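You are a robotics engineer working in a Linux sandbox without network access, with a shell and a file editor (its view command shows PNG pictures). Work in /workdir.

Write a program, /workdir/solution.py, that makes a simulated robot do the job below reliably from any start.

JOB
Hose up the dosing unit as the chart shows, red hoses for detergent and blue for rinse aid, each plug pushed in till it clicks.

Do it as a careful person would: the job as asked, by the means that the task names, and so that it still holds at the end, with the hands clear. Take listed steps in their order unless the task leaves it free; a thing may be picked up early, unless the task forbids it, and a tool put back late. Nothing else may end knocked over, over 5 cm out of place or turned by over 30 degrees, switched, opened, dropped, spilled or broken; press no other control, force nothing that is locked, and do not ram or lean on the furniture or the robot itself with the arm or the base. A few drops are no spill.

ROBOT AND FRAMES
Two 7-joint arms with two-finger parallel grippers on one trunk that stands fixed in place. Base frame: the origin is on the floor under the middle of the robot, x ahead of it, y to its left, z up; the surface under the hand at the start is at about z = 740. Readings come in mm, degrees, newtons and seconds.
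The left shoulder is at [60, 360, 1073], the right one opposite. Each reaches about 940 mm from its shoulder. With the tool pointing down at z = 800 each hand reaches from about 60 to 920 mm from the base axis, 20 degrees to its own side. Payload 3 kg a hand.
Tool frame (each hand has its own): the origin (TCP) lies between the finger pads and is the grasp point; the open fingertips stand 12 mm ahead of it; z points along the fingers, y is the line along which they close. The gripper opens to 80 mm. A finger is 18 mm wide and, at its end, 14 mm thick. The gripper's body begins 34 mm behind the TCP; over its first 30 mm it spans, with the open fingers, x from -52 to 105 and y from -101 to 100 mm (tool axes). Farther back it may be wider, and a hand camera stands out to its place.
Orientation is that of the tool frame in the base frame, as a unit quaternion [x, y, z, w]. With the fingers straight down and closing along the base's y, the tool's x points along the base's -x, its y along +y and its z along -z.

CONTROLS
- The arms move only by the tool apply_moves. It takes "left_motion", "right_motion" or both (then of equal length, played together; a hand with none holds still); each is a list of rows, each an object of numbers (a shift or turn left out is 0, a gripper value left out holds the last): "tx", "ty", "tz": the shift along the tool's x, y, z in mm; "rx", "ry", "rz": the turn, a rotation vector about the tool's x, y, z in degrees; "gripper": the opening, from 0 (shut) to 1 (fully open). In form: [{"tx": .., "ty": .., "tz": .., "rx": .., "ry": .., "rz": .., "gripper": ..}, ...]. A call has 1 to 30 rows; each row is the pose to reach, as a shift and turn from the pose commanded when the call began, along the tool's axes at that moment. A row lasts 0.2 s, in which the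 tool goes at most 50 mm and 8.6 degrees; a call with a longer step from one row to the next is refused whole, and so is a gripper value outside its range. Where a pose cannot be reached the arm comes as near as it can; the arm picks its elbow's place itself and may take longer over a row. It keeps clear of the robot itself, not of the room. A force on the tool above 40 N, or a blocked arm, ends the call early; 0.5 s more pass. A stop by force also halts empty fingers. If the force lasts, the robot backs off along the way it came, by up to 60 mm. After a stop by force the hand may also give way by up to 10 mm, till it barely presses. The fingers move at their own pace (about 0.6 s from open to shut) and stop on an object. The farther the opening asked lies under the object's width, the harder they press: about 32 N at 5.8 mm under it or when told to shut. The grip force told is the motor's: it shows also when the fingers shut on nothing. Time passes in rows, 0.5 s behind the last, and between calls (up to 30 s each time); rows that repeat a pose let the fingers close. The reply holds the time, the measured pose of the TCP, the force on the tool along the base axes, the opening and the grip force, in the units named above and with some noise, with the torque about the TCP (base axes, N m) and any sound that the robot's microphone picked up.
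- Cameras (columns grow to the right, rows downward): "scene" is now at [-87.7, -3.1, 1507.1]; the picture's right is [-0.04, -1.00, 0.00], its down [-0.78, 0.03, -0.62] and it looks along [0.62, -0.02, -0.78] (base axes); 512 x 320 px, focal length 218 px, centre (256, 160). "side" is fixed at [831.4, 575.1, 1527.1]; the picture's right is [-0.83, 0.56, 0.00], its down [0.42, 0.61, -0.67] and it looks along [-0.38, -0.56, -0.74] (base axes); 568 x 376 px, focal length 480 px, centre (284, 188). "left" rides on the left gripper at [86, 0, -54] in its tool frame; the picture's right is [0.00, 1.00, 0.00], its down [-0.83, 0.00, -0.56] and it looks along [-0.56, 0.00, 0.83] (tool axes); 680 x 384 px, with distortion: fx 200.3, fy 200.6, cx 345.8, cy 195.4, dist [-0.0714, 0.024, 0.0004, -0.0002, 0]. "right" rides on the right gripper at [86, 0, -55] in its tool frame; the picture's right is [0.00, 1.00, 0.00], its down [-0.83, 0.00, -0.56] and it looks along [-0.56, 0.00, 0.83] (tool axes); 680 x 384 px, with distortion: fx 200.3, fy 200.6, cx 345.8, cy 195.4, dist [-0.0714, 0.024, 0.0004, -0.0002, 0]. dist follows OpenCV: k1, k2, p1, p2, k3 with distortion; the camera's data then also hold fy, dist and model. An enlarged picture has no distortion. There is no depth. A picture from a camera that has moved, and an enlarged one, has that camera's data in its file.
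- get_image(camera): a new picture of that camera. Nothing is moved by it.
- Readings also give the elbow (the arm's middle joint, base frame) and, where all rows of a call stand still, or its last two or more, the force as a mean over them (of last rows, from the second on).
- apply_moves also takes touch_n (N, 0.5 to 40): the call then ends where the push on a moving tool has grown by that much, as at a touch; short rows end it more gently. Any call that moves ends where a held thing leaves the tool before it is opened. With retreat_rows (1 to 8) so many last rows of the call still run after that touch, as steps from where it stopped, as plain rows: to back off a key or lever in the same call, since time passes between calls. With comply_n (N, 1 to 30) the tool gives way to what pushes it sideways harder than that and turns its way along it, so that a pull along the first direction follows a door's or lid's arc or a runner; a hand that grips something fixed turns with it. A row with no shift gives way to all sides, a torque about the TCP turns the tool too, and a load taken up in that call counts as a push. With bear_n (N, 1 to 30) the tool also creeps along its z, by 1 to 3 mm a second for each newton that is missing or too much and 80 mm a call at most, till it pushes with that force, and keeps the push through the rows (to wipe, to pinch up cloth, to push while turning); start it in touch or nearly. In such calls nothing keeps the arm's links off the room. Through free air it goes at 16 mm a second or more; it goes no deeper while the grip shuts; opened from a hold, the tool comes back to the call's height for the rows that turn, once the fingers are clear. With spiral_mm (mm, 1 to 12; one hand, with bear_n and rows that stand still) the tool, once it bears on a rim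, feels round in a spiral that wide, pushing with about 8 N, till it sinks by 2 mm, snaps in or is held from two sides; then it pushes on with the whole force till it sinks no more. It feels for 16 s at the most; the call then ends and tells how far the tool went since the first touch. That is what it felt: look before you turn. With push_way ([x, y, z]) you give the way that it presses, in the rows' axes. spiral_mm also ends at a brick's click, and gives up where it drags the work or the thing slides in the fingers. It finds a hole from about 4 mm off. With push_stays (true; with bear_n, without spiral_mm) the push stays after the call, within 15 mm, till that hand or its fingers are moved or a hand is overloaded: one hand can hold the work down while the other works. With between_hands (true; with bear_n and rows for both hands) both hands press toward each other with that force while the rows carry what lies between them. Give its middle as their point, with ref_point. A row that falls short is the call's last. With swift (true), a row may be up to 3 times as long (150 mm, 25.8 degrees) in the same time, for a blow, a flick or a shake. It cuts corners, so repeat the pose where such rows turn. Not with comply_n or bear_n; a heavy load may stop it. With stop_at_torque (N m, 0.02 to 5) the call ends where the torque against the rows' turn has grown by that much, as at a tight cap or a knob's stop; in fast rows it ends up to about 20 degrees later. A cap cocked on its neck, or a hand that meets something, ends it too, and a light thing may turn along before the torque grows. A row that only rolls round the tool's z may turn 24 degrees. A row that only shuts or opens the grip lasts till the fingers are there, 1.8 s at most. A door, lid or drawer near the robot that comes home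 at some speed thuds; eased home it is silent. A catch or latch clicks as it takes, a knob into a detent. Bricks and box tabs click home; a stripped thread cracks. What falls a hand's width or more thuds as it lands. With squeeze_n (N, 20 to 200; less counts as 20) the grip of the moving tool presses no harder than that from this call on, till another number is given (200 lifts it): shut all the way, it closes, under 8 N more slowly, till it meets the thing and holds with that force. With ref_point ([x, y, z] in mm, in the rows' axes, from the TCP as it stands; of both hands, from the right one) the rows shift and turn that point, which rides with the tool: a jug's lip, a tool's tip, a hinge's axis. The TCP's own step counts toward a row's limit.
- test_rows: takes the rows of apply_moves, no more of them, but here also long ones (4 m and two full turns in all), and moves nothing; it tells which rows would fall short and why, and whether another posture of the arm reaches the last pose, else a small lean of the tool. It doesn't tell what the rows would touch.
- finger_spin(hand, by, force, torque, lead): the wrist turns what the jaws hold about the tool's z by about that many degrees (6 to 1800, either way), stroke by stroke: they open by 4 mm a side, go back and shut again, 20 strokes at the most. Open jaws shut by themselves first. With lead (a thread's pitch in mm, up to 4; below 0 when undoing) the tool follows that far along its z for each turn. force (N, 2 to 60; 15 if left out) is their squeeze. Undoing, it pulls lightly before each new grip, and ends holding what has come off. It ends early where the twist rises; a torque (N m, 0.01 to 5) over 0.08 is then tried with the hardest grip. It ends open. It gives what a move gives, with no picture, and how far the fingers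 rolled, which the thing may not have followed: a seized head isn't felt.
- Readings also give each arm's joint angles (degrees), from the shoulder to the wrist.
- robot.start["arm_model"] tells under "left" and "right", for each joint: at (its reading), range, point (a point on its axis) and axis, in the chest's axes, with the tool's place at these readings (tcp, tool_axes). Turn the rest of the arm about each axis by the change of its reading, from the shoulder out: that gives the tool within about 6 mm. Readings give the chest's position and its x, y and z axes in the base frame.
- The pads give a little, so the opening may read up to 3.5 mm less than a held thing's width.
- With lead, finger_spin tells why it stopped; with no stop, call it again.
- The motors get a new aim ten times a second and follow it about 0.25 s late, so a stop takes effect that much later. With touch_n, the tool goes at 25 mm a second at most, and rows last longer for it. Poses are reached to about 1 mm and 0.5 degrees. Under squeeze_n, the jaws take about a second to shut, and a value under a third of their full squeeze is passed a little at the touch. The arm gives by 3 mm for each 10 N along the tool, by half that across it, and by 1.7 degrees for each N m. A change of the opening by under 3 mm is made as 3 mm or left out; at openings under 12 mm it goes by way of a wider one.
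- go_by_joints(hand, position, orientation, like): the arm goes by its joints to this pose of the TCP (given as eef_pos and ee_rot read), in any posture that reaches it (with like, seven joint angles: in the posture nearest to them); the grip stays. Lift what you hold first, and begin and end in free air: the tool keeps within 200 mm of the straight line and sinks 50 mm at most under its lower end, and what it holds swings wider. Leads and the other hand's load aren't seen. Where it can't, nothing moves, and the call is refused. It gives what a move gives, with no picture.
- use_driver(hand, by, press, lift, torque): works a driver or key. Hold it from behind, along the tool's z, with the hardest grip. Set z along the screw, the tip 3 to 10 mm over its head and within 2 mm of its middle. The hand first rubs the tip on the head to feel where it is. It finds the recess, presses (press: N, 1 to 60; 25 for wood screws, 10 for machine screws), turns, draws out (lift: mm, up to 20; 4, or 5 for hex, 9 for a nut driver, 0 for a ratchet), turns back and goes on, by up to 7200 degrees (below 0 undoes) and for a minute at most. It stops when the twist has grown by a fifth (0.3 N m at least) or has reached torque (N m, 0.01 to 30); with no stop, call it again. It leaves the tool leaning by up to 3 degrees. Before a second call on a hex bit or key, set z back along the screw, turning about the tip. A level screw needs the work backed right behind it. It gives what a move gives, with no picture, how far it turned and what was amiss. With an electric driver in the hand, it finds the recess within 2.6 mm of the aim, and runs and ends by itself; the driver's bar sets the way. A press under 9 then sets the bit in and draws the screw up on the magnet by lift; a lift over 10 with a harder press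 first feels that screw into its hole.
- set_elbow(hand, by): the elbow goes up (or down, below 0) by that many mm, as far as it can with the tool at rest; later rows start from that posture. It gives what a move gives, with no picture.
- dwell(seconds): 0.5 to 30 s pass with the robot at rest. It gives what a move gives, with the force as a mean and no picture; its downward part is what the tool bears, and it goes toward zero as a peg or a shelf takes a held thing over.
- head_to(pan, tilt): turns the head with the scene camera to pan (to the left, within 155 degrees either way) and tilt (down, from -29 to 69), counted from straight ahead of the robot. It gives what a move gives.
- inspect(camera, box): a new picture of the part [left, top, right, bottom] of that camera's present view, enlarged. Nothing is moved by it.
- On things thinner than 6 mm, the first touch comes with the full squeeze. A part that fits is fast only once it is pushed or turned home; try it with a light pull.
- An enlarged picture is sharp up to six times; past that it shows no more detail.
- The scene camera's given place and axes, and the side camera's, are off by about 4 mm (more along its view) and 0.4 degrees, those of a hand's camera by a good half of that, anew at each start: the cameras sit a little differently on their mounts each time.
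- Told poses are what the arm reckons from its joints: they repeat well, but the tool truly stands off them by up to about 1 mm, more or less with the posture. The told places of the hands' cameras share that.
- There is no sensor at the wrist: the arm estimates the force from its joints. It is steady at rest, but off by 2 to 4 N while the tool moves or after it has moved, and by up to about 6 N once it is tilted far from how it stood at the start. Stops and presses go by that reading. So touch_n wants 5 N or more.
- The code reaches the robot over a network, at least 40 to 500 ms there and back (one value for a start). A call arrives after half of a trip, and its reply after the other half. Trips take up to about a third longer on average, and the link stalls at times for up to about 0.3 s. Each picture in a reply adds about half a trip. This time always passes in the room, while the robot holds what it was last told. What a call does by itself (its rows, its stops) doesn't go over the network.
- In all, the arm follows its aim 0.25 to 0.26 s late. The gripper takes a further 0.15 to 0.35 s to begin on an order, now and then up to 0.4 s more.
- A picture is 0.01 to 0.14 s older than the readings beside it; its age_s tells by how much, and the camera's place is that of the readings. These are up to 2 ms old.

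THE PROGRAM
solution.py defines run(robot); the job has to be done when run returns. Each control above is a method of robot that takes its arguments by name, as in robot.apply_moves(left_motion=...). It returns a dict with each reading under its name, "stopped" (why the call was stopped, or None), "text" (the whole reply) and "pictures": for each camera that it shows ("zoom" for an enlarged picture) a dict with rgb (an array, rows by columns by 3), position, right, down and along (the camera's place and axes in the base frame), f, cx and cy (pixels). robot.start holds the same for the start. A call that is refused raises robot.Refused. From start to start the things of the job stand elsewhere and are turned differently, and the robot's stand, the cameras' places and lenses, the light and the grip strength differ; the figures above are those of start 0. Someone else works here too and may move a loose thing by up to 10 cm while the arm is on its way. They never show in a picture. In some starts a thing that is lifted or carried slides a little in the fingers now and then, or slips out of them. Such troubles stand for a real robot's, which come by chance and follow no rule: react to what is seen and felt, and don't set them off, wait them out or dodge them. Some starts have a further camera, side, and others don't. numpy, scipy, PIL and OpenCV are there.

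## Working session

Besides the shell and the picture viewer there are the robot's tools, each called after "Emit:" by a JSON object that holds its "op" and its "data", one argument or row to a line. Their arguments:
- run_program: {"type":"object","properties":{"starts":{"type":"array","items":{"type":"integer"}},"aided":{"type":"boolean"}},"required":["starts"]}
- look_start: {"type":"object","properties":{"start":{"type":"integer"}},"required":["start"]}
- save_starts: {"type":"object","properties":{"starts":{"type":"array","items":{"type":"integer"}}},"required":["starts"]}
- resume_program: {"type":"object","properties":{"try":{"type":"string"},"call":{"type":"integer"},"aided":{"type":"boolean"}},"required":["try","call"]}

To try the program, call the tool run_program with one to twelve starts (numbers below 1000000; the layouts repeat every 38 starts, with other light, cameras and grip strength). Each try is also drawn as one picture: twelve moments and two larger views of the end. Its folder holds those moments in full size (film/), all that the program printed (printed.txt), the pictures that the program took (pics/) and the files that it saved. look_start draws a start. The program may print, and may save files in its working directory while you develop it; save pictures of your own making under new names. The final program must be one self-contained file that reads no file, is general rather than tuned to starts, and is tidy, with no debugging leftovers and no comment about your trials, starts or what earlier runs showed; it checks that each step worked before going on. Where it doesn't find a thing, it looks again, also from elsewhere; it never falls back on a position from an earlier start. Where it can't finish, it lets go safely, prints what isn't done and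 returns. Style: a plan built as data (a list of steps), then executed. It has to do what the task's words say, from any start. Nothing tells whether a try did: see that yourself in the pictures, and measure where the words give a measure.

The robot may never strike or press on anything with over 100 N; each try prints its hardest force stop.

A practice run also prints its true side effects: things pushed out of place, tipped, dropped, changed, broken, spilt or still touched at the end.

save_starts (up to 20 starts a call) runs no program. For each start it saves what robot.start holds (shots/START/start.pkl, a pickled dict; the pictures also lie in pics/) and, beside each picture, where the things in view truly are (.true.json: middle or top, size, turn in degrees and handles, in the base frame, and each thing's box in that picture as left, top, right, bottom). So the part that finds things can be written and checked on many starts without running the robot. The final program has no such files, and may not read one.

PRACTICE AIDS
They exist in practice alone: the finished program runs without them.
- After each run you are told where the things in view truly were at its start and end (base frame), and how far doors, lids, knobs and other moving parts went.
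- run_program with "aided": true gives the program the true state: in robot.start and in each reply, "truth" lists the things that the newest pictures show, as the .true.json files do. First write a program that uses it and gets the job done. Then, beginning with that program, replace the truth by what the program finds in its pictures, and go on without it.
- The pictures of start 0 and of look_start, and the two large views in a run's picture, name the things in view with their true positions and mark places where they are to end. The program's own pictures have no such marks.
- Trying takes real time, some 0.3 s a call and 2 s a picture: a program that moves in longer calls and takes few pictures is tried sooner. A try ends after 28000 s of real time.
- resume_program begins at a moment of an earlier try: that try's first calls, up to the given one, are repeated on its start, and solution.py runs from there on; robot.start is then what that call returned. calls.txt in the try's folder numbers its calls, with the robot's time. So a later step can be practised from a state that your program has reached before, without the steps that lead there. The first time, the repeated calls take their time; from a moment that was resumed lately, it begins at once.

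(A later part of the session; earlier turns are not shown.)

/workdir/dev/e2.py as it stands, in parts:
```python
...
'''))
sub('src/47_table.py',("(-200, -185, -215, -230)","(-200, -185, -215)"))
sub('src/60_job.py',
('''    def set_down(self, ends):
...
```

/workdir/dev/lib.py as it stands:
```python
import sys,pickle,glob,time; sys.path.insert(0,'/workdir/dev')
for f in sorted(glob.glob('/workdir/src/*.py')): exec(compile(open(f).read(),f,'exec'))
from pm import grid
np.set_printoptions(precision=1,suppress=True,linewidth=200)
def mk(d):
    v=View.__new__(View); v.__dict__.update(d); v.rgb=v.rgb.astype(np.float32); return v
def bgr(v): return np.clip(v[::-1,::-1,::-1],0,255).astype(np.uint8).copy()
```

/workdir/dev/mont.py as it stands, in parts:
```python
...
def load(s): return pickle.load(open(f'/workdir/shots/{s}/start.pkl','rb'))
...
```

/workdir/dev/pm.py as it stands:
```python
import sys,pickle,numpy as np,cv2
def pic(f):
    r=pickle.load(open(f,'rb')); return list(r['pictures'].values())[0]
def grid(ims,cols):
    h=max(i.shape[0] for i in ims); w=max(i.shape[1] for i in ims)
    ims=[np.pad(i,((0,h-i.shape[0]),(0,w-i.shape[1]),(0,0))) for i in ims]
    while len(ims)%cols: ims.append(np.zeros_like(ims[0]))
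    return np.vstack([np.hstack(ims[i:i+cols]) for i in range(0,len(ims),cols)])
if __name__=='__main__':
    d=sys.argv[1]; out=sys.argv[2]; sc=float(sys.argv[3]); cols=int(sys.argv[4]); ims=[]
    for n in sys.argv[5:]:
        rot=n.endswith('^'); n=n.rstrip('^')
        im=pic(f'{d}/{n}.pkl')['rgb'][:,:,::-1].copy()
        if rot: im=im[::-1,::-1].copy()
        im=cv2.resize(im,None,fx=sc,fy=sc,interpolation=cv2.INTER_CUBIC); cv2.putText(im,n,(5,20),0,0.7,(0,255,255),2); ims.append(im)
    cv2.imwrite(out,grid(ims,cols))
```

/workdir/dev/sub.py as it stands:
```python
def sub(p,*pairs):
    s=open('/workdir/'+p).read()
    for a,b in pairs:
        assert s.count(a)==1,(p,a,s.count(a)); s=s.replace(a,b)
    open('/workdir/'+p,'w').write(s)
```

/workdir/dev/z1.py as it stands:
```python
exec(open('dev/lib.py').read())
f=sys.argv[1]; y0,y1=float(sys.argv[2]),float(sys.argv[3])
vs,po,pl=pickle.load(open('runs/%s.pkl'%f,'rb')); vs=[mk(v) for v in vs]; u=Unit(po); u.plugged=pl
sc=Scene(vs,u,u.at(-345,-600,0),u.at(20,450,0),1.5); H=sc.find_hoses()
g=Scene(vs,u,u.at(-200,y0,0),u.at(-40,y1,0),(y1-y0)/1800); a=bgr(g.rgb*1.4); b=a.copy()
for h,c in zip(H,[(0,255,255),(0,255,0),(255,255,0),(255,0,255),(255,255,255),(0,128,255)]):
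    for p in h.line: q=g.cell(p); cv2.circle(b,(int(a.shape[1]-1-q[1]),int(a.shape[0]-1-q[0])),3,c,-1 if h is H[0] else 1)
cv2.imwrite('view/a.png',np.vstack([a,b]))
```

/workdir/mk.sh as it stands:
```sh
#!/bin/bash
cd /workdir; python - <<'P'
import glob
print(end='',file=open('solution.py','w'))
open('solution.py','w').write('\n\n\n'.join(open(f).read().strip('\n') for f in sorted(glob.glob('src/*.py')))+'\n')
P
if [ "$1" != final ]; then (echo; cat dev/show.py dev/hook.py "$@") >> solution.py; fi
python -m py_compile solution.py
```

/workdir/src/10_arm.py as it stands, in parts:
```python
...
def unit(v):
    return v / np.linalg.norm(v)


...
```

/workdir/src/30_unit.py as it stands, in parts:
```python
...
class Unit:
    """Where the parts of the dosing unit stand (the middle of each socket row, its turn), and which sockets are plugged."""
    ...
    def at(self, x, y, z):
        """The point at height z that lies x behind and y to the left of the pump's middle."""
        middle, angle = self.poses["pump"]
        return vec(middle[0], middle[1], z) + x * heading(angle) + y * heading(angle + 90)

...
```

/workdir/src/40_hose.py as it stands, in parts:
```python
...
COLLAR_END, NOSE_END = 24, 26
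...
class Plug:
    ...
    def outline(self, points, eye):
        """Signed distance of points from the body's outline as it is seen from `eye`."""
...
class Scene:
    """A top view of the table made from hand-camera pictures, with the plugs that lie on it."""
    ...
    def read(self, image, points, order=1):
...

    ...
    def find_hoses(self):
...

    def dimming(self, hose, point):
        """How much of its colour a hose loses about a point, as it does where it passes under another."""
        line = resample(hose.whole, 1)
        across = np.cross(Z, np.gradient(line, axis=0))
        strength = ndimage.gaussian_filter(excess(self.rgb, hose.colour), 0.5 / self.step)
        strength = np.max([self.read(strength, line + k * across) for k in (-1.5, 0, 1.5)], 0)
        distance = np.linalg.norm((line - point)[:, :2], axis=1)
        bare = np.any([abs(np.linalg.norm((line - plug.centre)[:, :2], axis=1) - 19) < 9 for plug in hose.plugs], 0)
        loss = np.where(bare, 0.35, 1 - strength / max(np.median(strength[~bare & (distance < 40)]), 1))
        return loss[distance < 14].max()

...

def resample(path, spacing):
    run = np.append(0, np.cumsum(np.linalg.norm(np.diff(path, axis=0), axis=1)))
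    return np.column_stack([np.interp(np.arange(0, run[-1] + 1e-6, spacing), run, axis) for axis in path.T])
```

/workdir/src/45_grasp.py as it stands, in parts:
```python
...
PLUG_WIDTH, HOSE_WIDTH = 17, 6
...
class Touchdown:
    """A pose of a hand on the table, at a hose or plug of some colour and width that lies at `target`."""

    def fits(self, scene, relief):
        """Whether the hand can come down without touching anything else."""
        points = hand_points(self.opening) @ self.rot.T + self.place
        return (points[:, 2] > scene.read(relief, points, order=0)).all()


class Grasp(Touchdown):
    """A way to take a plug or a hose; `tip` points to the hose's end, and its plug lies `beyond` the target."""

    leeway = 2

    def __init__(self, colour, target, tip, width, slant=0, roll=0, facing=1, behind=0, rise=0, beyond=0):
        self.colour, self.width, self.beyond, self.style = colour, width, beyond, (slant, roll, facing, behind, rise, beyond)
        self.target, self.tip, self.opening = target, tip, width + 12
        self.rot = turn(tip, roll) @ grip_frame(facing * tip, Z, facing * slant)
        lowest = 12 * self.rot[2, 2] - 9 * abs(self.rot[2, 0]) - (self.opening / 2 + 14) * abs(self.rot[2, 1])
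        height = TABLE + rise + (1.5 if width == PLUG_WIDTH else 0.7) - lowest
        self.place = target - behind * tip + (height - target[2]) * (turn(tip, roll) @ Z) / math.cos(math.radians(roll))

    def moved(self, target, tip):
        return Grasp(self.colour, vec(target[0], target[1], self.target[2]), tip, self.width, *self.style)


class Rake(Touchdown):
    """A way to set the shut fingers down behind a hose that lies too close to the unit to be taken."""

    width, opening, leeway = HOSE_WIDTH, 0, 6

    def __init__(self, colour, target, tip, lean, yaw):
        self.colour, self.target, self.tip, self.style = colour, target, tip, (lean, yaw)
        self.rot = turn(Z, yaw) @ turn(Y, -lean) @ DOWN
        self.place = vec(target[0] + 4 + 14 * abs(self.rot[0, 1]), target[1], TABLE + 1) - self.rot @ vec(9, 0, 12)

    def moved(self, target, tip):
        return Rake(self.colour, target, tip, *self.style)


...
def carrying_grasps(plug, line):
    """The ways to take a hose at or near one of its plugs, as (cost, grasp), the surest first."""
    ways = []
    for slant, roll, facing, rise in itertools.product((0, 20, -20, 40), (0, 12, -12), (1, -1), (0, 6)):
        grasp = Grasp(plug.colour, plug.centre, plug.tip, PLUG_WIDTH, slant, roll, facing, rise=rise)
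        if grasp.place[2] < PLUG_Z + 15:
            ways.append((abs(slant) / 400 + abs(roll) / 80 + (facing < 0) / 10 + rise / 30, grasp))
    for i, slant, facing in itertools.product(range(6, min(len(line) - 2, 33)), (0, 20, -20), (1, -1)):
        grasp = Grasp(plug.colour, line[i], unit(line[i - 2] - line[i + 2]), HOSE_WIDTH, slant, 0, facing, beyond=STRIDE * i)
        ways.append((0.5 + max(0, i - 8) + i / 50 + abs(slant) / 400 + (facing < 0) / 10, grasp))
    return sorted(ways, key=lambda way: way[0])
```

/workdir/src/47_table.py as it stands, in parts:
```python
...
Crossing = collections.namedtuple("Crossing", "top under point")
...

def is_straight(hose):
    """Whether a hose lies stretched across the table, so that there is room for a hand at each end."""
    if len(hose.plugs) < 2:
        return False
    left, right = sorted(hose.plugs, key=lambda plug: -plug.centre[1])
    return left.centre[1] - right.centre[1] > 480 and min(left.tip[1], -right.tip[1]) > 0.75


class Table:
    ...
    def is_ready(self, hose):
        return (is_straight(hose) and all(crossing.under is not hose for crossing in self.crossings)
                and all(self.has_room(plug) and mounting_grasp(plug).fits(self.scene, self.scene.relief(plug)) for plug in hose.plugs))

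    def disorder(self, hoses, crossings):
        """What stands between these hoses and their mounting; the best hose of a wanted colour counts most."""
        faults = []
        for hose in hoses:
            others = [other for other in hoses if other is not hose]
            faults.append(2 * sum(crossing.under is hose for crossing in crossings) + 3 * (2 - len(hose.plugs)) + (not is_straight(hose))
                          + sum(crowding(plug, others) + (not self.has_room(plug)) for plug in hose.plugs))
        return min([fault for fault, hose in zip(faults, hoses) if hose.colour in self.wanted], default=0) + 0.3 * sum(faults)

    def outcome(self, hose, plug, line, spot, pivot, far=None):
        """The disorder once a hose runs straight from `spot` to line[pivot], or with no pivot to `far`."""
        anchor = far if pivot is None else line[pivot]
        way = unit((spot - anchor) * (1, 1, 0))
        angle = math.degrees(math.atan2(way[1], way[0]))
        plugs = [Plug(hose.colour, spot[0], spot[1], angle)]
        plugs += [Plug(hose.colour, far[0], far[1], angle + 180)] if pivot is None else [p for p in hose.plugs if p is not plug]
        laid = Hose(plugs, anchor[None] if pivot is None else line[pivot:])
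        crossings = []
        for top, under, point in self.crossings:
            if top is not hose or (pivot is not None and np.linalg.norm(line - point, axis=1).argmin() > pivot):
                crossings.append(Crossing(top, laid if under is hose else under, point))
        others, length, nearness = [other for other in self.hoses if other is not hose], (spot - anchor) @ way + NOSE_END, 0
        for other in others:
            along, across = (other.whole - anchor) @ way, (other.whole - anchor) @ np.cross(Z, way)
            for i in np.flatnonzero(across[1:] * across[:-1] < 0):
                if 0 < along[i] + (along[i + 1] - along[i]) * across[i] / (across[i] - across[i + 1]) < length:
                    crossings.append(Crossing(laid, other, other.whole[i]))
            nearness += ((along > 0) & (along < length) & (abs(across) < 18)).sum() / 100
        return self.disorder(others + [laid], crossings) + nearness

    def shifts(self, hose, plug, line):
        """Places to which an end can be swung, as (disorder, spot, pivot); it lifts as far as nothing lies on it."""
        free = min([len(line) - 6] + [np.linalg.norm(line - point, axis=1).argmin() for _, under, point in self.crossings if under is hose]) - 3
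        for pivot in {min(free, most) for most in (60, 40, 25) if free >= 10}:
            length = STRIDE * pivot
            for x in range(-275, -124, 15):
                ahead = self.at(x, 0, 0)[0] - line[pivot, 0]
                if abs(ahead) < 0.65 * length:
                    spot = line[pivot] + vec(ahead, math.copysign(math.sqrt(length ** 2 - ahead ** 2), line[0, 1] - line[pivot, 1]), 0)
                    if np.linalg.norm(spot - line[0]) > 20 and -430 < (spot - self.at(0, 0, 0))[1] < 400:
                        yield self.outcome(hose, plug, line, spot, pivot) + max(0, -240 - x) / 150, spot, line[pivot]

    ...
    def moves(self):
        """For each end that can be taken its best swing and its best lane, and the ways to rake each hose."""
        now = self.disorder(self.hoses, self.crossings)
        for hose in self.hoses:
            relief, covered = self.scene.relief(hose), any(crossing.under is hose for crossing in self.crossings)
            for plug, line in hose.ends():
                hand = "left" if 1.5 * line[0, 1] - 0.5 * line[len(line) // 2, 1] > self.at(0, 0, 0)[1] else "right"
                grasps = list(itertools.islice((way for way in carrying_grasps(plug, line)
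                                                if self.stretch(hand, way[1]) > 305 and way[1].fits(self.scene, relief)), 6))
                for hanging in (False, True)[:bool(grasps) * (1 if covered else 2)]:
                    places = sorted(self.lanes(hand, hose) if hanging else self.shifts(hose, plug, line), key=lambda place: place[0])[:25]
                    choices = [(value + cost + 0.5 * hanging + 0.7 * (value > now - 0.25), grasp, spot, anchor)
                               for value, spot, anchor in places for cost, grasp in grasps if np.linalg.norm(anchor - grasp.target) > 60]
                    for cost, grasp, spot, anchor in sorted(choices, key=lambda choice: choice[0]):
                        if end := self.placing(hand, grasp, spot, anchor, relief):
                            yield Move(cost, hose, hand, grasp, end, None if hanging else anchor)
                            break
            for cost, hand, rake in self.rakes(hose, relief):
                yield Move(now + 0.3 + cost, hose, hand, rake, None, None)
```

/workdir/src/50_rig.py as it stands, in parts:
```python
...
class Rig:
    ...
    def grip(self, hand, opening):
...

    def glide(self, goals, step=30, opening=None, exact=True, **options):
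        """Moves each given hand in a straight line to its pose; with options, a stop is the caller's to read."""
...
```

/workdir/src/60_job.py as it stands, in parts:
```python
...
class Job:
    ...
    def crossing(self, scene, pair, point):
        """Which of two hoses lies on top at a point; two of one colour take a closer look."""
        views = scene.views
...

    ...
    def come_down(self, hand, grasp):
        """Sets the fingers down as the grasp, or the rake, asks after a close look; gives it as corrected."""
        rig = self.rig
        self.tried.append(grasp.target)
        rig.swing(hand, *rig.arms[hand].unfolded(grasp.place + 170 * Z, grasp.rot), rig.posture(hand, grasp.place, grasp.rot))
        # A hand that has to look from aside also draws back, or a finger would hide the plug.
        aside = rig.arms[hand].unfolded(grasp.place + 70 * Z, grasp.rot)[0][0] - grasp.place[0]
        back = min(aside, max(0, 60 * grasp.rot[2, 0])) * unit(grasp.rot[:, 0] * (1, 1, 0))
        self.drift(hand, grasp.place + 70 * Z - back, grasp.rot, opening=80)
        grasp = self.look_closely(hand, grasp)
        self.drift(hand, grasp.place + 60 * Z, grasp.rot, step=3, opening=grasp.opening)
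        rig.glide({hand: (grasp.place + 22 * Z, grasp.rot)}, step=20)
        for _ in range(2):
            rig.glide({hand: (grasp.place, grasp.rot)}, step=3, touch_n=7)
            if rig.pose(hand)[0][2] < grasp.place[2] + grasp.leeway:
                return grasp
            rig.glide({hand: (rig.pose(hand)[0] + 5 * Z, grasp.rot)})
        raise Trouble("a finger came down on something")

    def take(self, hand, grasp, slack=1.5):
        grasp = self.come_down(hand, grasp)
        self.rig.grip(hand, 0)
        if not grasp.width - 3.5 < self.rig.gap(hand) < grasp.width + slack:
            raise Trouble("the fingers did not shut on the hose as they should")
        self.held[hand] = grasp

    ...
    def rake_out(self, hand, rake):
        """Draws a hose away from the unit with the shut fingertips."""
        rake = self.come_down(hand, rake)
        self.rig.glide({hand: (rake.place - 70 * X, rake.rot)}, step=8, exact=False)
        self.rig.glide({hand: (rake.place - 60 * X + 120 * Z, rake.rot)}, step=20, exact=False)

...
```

View /workdir/view/a.png

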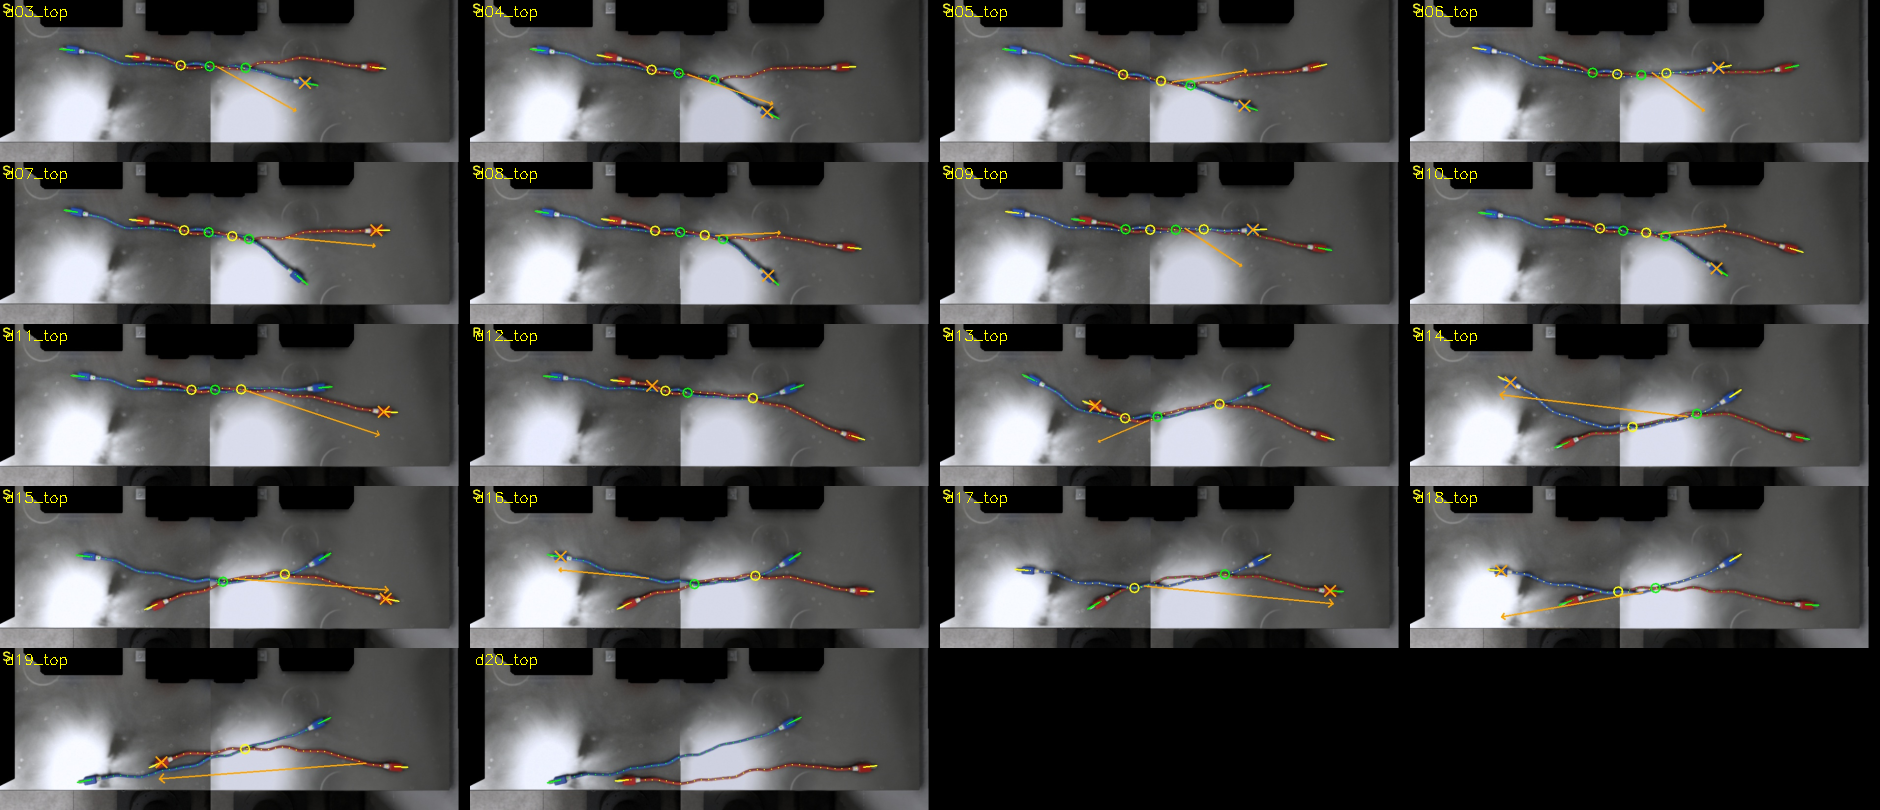

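```bash
cd /workdir && python - <<'P'
import glob,re
for f in sorted(glob.glob('runs/0*_start*/log.txt')):
    if f[5:8]<'015' or f[5:-8] in('016_start34','016_start30'): continue
    L=open(f).read().split('\n')
    for i,l in enumerate(L):
        if l.startswith('take') and re.search(r', -1, \d+, \d+, \d+\)\)',l):
            seg=[]
            for k in L[i+1:]:
                if k.startswith(('survey','recover')): break
                seg.append(k)
            print(f[5:-8],re.sub(r' +|array',' ',l)[5:],[s.split()[0] for s in seg if s.startswith(('hang','swing_over'))],k[:7],sum('go_by' in s for s in seg),'short' if any('short by' in s or 'REFUSED' in s for s in seg) else '')
P
cat runs/0{15,16,18,20,21,23}_start*/log.txt | grep -c -E "^(hang|swing_over)"
```

```text
015_start25 left ( ([407.2, 345.4, 748.5]),  ([-0.1, 1. , 0. ]), 17, (0, 0, -1, 0, 0, 0)) ['swing_over'] survey  8 
021_start55 left ( ([402.6, 342.5, 748.5]),  ([-0.2, 1. , 0. ]), 17, (0, 0, -1, 0, 0, 0)) ['hang'] survey  20 short
023_start87 left ( ([425.1, 325.2, 748.5]),  ([0.1, 1. , 0. ]), 17, (20, -12, -1, 0, 0, 0)) [] recover 0 
023_start87 left ( ([425.1, 325.3, 748.5]),  ([0.1, 1. , 0. ]), 17, (20, -12, -1, 0, 0, 0)) ['hang'] recover 23 short
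255
```

```bash
cd /workdir && grep -n "facing\|def outcome\|def disorder\|bare" src/4[057]*.py | cut -c1-150 && python - <<'P'
exec(open('dev/sub.py').read())
sub('src/40_hose.py',("loss = np.where(bare, 0.35, 1 -","loss = np.where(bare, 0.35 * bare[distance.argmin()], 1 -"),
('''def resample(path, spacing):''','''def cuts(start, end, path):
    """The points of a path just before it crosses the straight piece between two points."""
    way = unit((end - start) * (1, 1, 0))
    along, across = (path - start) @ way, (path - start) @ np.cross(Z, way)
    return [path[i] for i in np.flatnonzero(across[1:] * across[:-1] < 0)
            if 0 < along[i] + (along[i + 1] - along[i]) * across[i] / (across[i] - across[i + 1]) < (end - start) @ way]


def resample(path, spacing):'''))
sub('src/45_grasp.py',("self.target, self.tip, self.opening = target, tip, width + 12","self.target, self.tip, self.opening, self.facing = target, tip, width + 12, facing"),
("abs(roll) / 80 + (facing < 0) / 10","abs(roll) / 80 + (facing < 0) / 3"),("abs(slant) / 400 + (facing < 0) / 10, grasp","abs(slant) / 400 + (facing < 0) / 3, grasp"),
("    leeway = 2\n","    leeway, looking = 2, 80\n"),
("width, opening, leeway = HOSE_WIDTH, 0, 6","width, opening, leeway, looking = HOSE_WIDTH, 0, 6, 0"),
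("        return Rake(self.colour, target, tip, *self.style)","        return Rake(self.colour, np.minimum(target, self.target + (2, np.inf, 0)), tip, *self.style)"),
('''    """A pose of a hand on the table, at a hose or plug of some colour and width that lies at `target`."""
''','''    """A pose of a hand on the table, at a hose or plug of some colour and width that lies at `target`.

    The fingers are `looking` wide for the close look and `opening` wide to come down; they may stop `leeway` too high.
    """
'''))
s=open('src/47_table.py').read()
a=s.index('        others, length, nearness ='); b=s.index('    def shifts(')
s=s[:a]+'''        others, nose, nearness = [other for other in self.hoses if other is not hose], spot + NOSE_END * way, 0
        for other in others:
            points = cuts(anchor, nose, other.whole)
            if pivot is not None and not points:
                # Each crossing that is lifted off takes a change of sides: over the other hose, or round its end.
                swept = np.vstack([plug.centre + NOSE_END * plug.tip, line[:pivot + 1], nose])
                changes = len(cuts(swept[0], nose, other.whole)) + sum(encloses(swept, end) for end in other.whole[[0, -1]])
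                points = [anchor] * ((changes + lifted.count(other)) % 2)
            crossings += [Crossing(laid, other, point) for point in points]
            along, across = (other.whole - anchor) @ way, (other.whole - anchor) @ np.cross(Z, way)
            nearness += ((along > 0) & (along < (nose - anchor) @ way) & (abs(across) < 18)).sum() / 100
        return self.disorder(others + [laid], crossings) + nearness

'''+s[b:]
open('src/47_table.py','w').write(s)
sub('src/47_table.py',('''        crossings = []
        for top, under, point in self.crossings:
            if top is not hose or (pivot is not None and np.linalg.norm(line - point, axis=1).argmin() > pivot):
                crossings.append(Crossing(top, laid if under is hose else under, point))
''','''        crossings, lifted = [], []
        for top, under, point in self.crossings:
            if top is hose and (pivot is None or np.linalg.norm(line - point, axis=1).argmin() <= pivot):
                lifted.append(under)
            else:
                crossings.append(Crossing(laid if top is hose else top, laid if under is hose else under, point))
'''),
('''def is_straight(hose):''','''def encloses(outline, point):
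    return cv2.pointPolygonTest(outline[:, :2].astype(np.float32), point[:2].tolist(), False) > 0


def burdens(hose, crossings):
    """How many crossings may hold a hose down; between two of one colour, what seems on top may not be."""
    return sum(under is hose or (top is hose and under.colour == hose.colour) for top, under, _ in crossings)


def is_straight(hose):'''),
("is_straight(hose) and all(crossing.under is not hose for crossing in self.crossings)","is_straight(hose) and not burdens(hose, self.crossings)"),
("2 * sum(crossing.under is hose for crossing in crossings) + 3","2 * burdens(hose, crossings) + 3"),
("""                    choices = [(value + cost + 0.5 * hanging + 0.7 * (value > now - 0.25), grasp, spot, anchor)
                               for value, spot, anchor in places for cost, grasp in grasps if np.linalg.norm(anchor - grasp.target) > 60]""",
"""                    risk = hanging * (0.5 + 2 * burdens(hose, self.crossings))
                    choices = [(value + cost + risk + 0.7 * (value > now - 0.25), grasp, spot, anchor)
                               for value, spot, anchor in places for cost, grasp in grasps
                               if np.linalg.norm(anchor - grasp.target) > 60 and (grasp.facing > 0 or not hanging)]"""))
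sub('src/60_job.py',("grasp.rot, opening=80)","grasp.rot, opening=grasp.looking)"),
("rig.glide({hand: (grasp.place + 22 * Z, grasp.rot)}, step=20)","rig.glide({hand: (grasp.place + 22 * Z, grasp.rot)}, step=5, touch_n=15)"),
('''        rake = self.come_down(hand, rake)
''','''        self.rig.grip(hand, 0)
        rake = self.come_down(hand, rake)
'''))
P
./mk.sh dev/x1.py; time python dev/v6.py 023_start106/s05 018_start68/s02 018_start68/s10 023_start76/s03 023_start76/s04 023_start76/s05 023_start76/s07 023_start76/s11 023_start76/s15 023_start76/s16 023_start76/s17 023_start76/s18 015_start27/s04 019_start46/s13 021_start55/s06 | sed -E "s/\['[0-9.]+\/[^]]*\]//" | cut -c1-200
```

```text
src/40_hose.py:175:        bare = np.any([abs(np.linalg.norm((line - plug.centre)[:, :2], axis=1) - 19) < 9 for plug in hose.plugs], 0)
src/40_hose.py:176:        loss = np.where(bare, 0.35, 1 - strength / max(np.median(strength[~bare & (distance < 40)]), 1))
src/45_grasp.py:37:    def __init__(self, colour, target, tip, width, slant=0, roll=0, facing=1, behind=0, rise=0, beyond=0):
src/45_grasp.py:38:        self.colour, self.width, self.beyond, self.style = colour, width, beyond, (slant, roll, facing, behind, rise, beyond)
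src/45_grasp.py:40:        self.rot = turn(tip, roll) @ grip_frame(facing * tip, Z, facing * slant)
src/45_grasp.py:70:    for slant, roll, facing, rise in itertools.product((0, 20, -20, 40), (0, 12, -12), (1, -1), (0, 6)):
src/45_grasp.py:71:        grasp = Grasp(plug.colour, plug.centre, plug.tip, PLUG_WIDTH, slant, roll, facing, rise=rise)
src/45_grasp.py:73:            ways.append((abs(slant) / 400 + abs(roll) / 80 + (facing < 0) / 10 + rise / 30, grasp))
src/45_grasp.py:74:    for i, slant, facing in itertools.product(range(6, min(len(line) - 2, 33)), (0, 20, -20), (1, -1)):
src/45_grasp.py:75:        grasp = Grasp(plug.colour, line[i], unit(line[i - 2] - line[i + 2]), HOSE_WIDTH, slant, 0, facing, beyond=STRIDE * i)
src/45_grasp.py:76:        ways.append((0.5 + max(0, i - 8) + i / 50 + abs(slant) / 400 + (facing < 0) / 10, grasp))
src/47_table.py:52:    def disorder(self, hoses, crossings):
src/47_table.py:61:    def outcome(self, hose, plug, line, spot, pivot, far=None):
023_start106/s05 3 ['blue', 'blue'] [0, 0, 0]  now 15.0 ['15.5R', '15.6R', '15.6R', '15.6R', '15.6R'] ('left', (15, 0))
018_start68/s02 3 ['blue', 'blue'] [0, 0, 0]  now 10.6 ['9.3S', '11.1R', '11.1R', '11.1R', '11.1R'] ('right', (0, 0, 1, 0, 6, 0))
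018_start68/s10 3 ['blue', 'blue'] [0, 0, 0]  now 9.1 ['1.8S', '4.6H', '6.1H', '6.9S', '7.0S'] ('left', (0, 0, 1, 0, 0, 0))
023_start76/s03 2 ['blue', 'red'] [0, 0]  now 8.7 ['9.3R', '9.3R', '9.3R', '9.3R', '9.3R'] ('left', (15, 0))
023_start76/s04 2 ['blue', 'red'] [0, 0]  now 6.0 ['5.6S', '5.7S', '6.6R', '6.6R', '6.6R'] ('right', (0, 0, 1, 0, 0, 0))
023_start76/s05 2 ['blue', 'red'] [0, 0]  now 6.9 ['4.9S', '7.5R', '7.5R', '7.5R', '7.5R'] ('right', (0, 0, 1, 0, 0, 0))
023_start76/s07 2 ['blue', 'red'] [0, 0]  now 8.7 ['8.4S', '9.2R', '9.2R', '9.2R', '9.2R'] ('right', (0, 0, 1, 0, 0, 0))
023_start76/s11 2 ['blue', 'red'] [0, 0]  now 7.5 ['7.3S', '7.9R', '7.9R', '7.9R', '7.9R'] ('right', (0, 0, 1, 0, 0, 0))
023_start76/s15 2 ['blue', 'red'] [0, 0]  now 3.6 ['4.1S', '4.3S', '4.5S'] ('right', (0, 0, 1, 0, 0, 0))
023_start76/s16 2 ['blue', 'red'] [0, 0]  now 3.6 ['4.1S', '4.4S', '4.5S'] ('right', (0, 0, 1, 0, 0, 0))
023_start76/s17 2 ['blue', 'red'] [0, 0]  now 5.0 ['3.7S', '3.7S'] ('right', (0, 0, 1, 0, 0, 0))
023_start76/s18 2 ['blue', 'red'] [0, 0]  now 3.6 ['2.6S', '4.2S', '4.3S', '5.7S'] ('left', (0, 0, 1, 0, 0, 0))
015_start27/s04 3 ['blue', 'blue'] [0, 0, 0]  now 5.9 ['1.6S', '3.9H', '4.1H', '5.6S', '6.1H'] ('right', (0, 12, 1, 0, 0, 0))
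019_start46/s13 4 ['red', 'blue'] [0, 0, 1, 0]  now 6.2 ['2.0S', '3.0S', '5.9S', '6.6R', '6.6H'] ('left', (0, 0, 1, 0, 0, 0))
021_start55/s06 1 ['blue'] [0] [] now 2.6 ['0.8H', '1.5S', '3.1R', '3.1R', '3.1R'] ('left', (40, -12, 1, 0, 0, 0))
real	0m12.367s
user	0m11.516s
sys	0m0.698s
```

View /workdir/view/a.png

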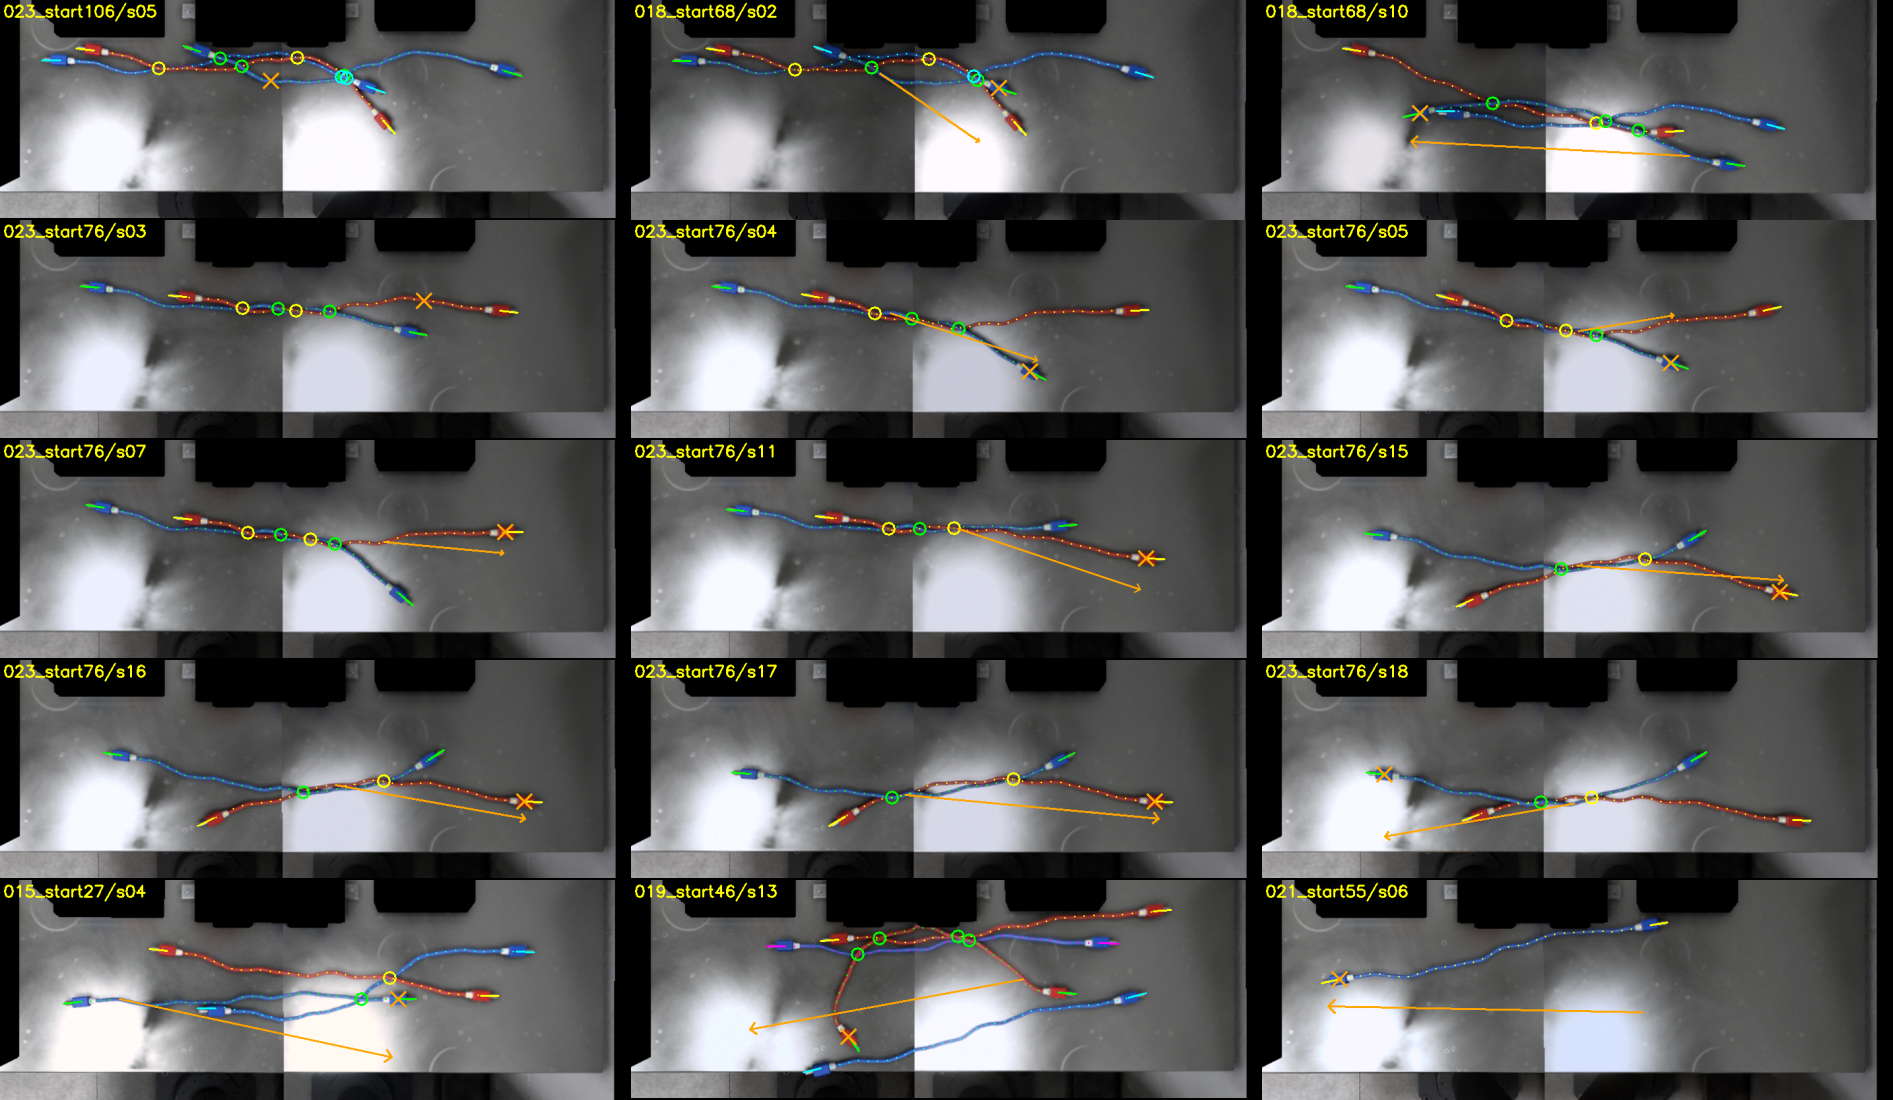

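```bash
cd /workdir && python dev/z1.py 023_start76/s05 -150 250 && python - <<'P'
import cv2; a=cv2.imread('/workdir/view/a.png'); h=a.shape[0]//2
cv2.imwrite('/workdir/view/a.png',cv2.resize(a[[*range(200,h-50),*range(h+200,2*h-50)]],None,fx=.7,fy=.7,interpolation=cv2.INTER_AREA))
exec(open('dev/lib.py').read())
for f in ('s04','s05'):
    vs,po,pl=pickle.load(open('runs/023_start76/%s.pkl'%f,'rb')); vs=[mk(v) for v in vs]; u=Unit(po); u.plugged=pl
    sc=Scene(vs,u,u.at(-345,-600,0),u.at(20,450,0),1.5); a,b=sc.find_hoses()
    line=resample(a.whole,1); o=resample(b.whole,1); d,i=cKDTree(o[:,:2]).query(line[:,:2]); side=np.sign(np.cross(np.gradient(o,axis=0)[i],line-o[i])[:,2])
    k=np.flatnonzero(d<9); print(f,(d*side)[k[0]:k[-1]:5].round(0).astype(int))
P
```

```text
s04 [-8 -5 -3  0  2  4  6  6  7  6  4  3  1  1  1  0 -1 -2 -1 -1  1  3  5  6  7  8  9  9  8  7  5  3  0 -2 -5 -6 -7 -8 -8]
s05 [ 9  6  3  1 -2 -4 -6 -7 -7 -6 -5 -3 -2 -1  0  1  1  1  1  1  1  0 -1 -3 -5 -7 -8 -9 -9 -9 -8 -6 -4 -2  0  3  5  7  7  8  9]
```

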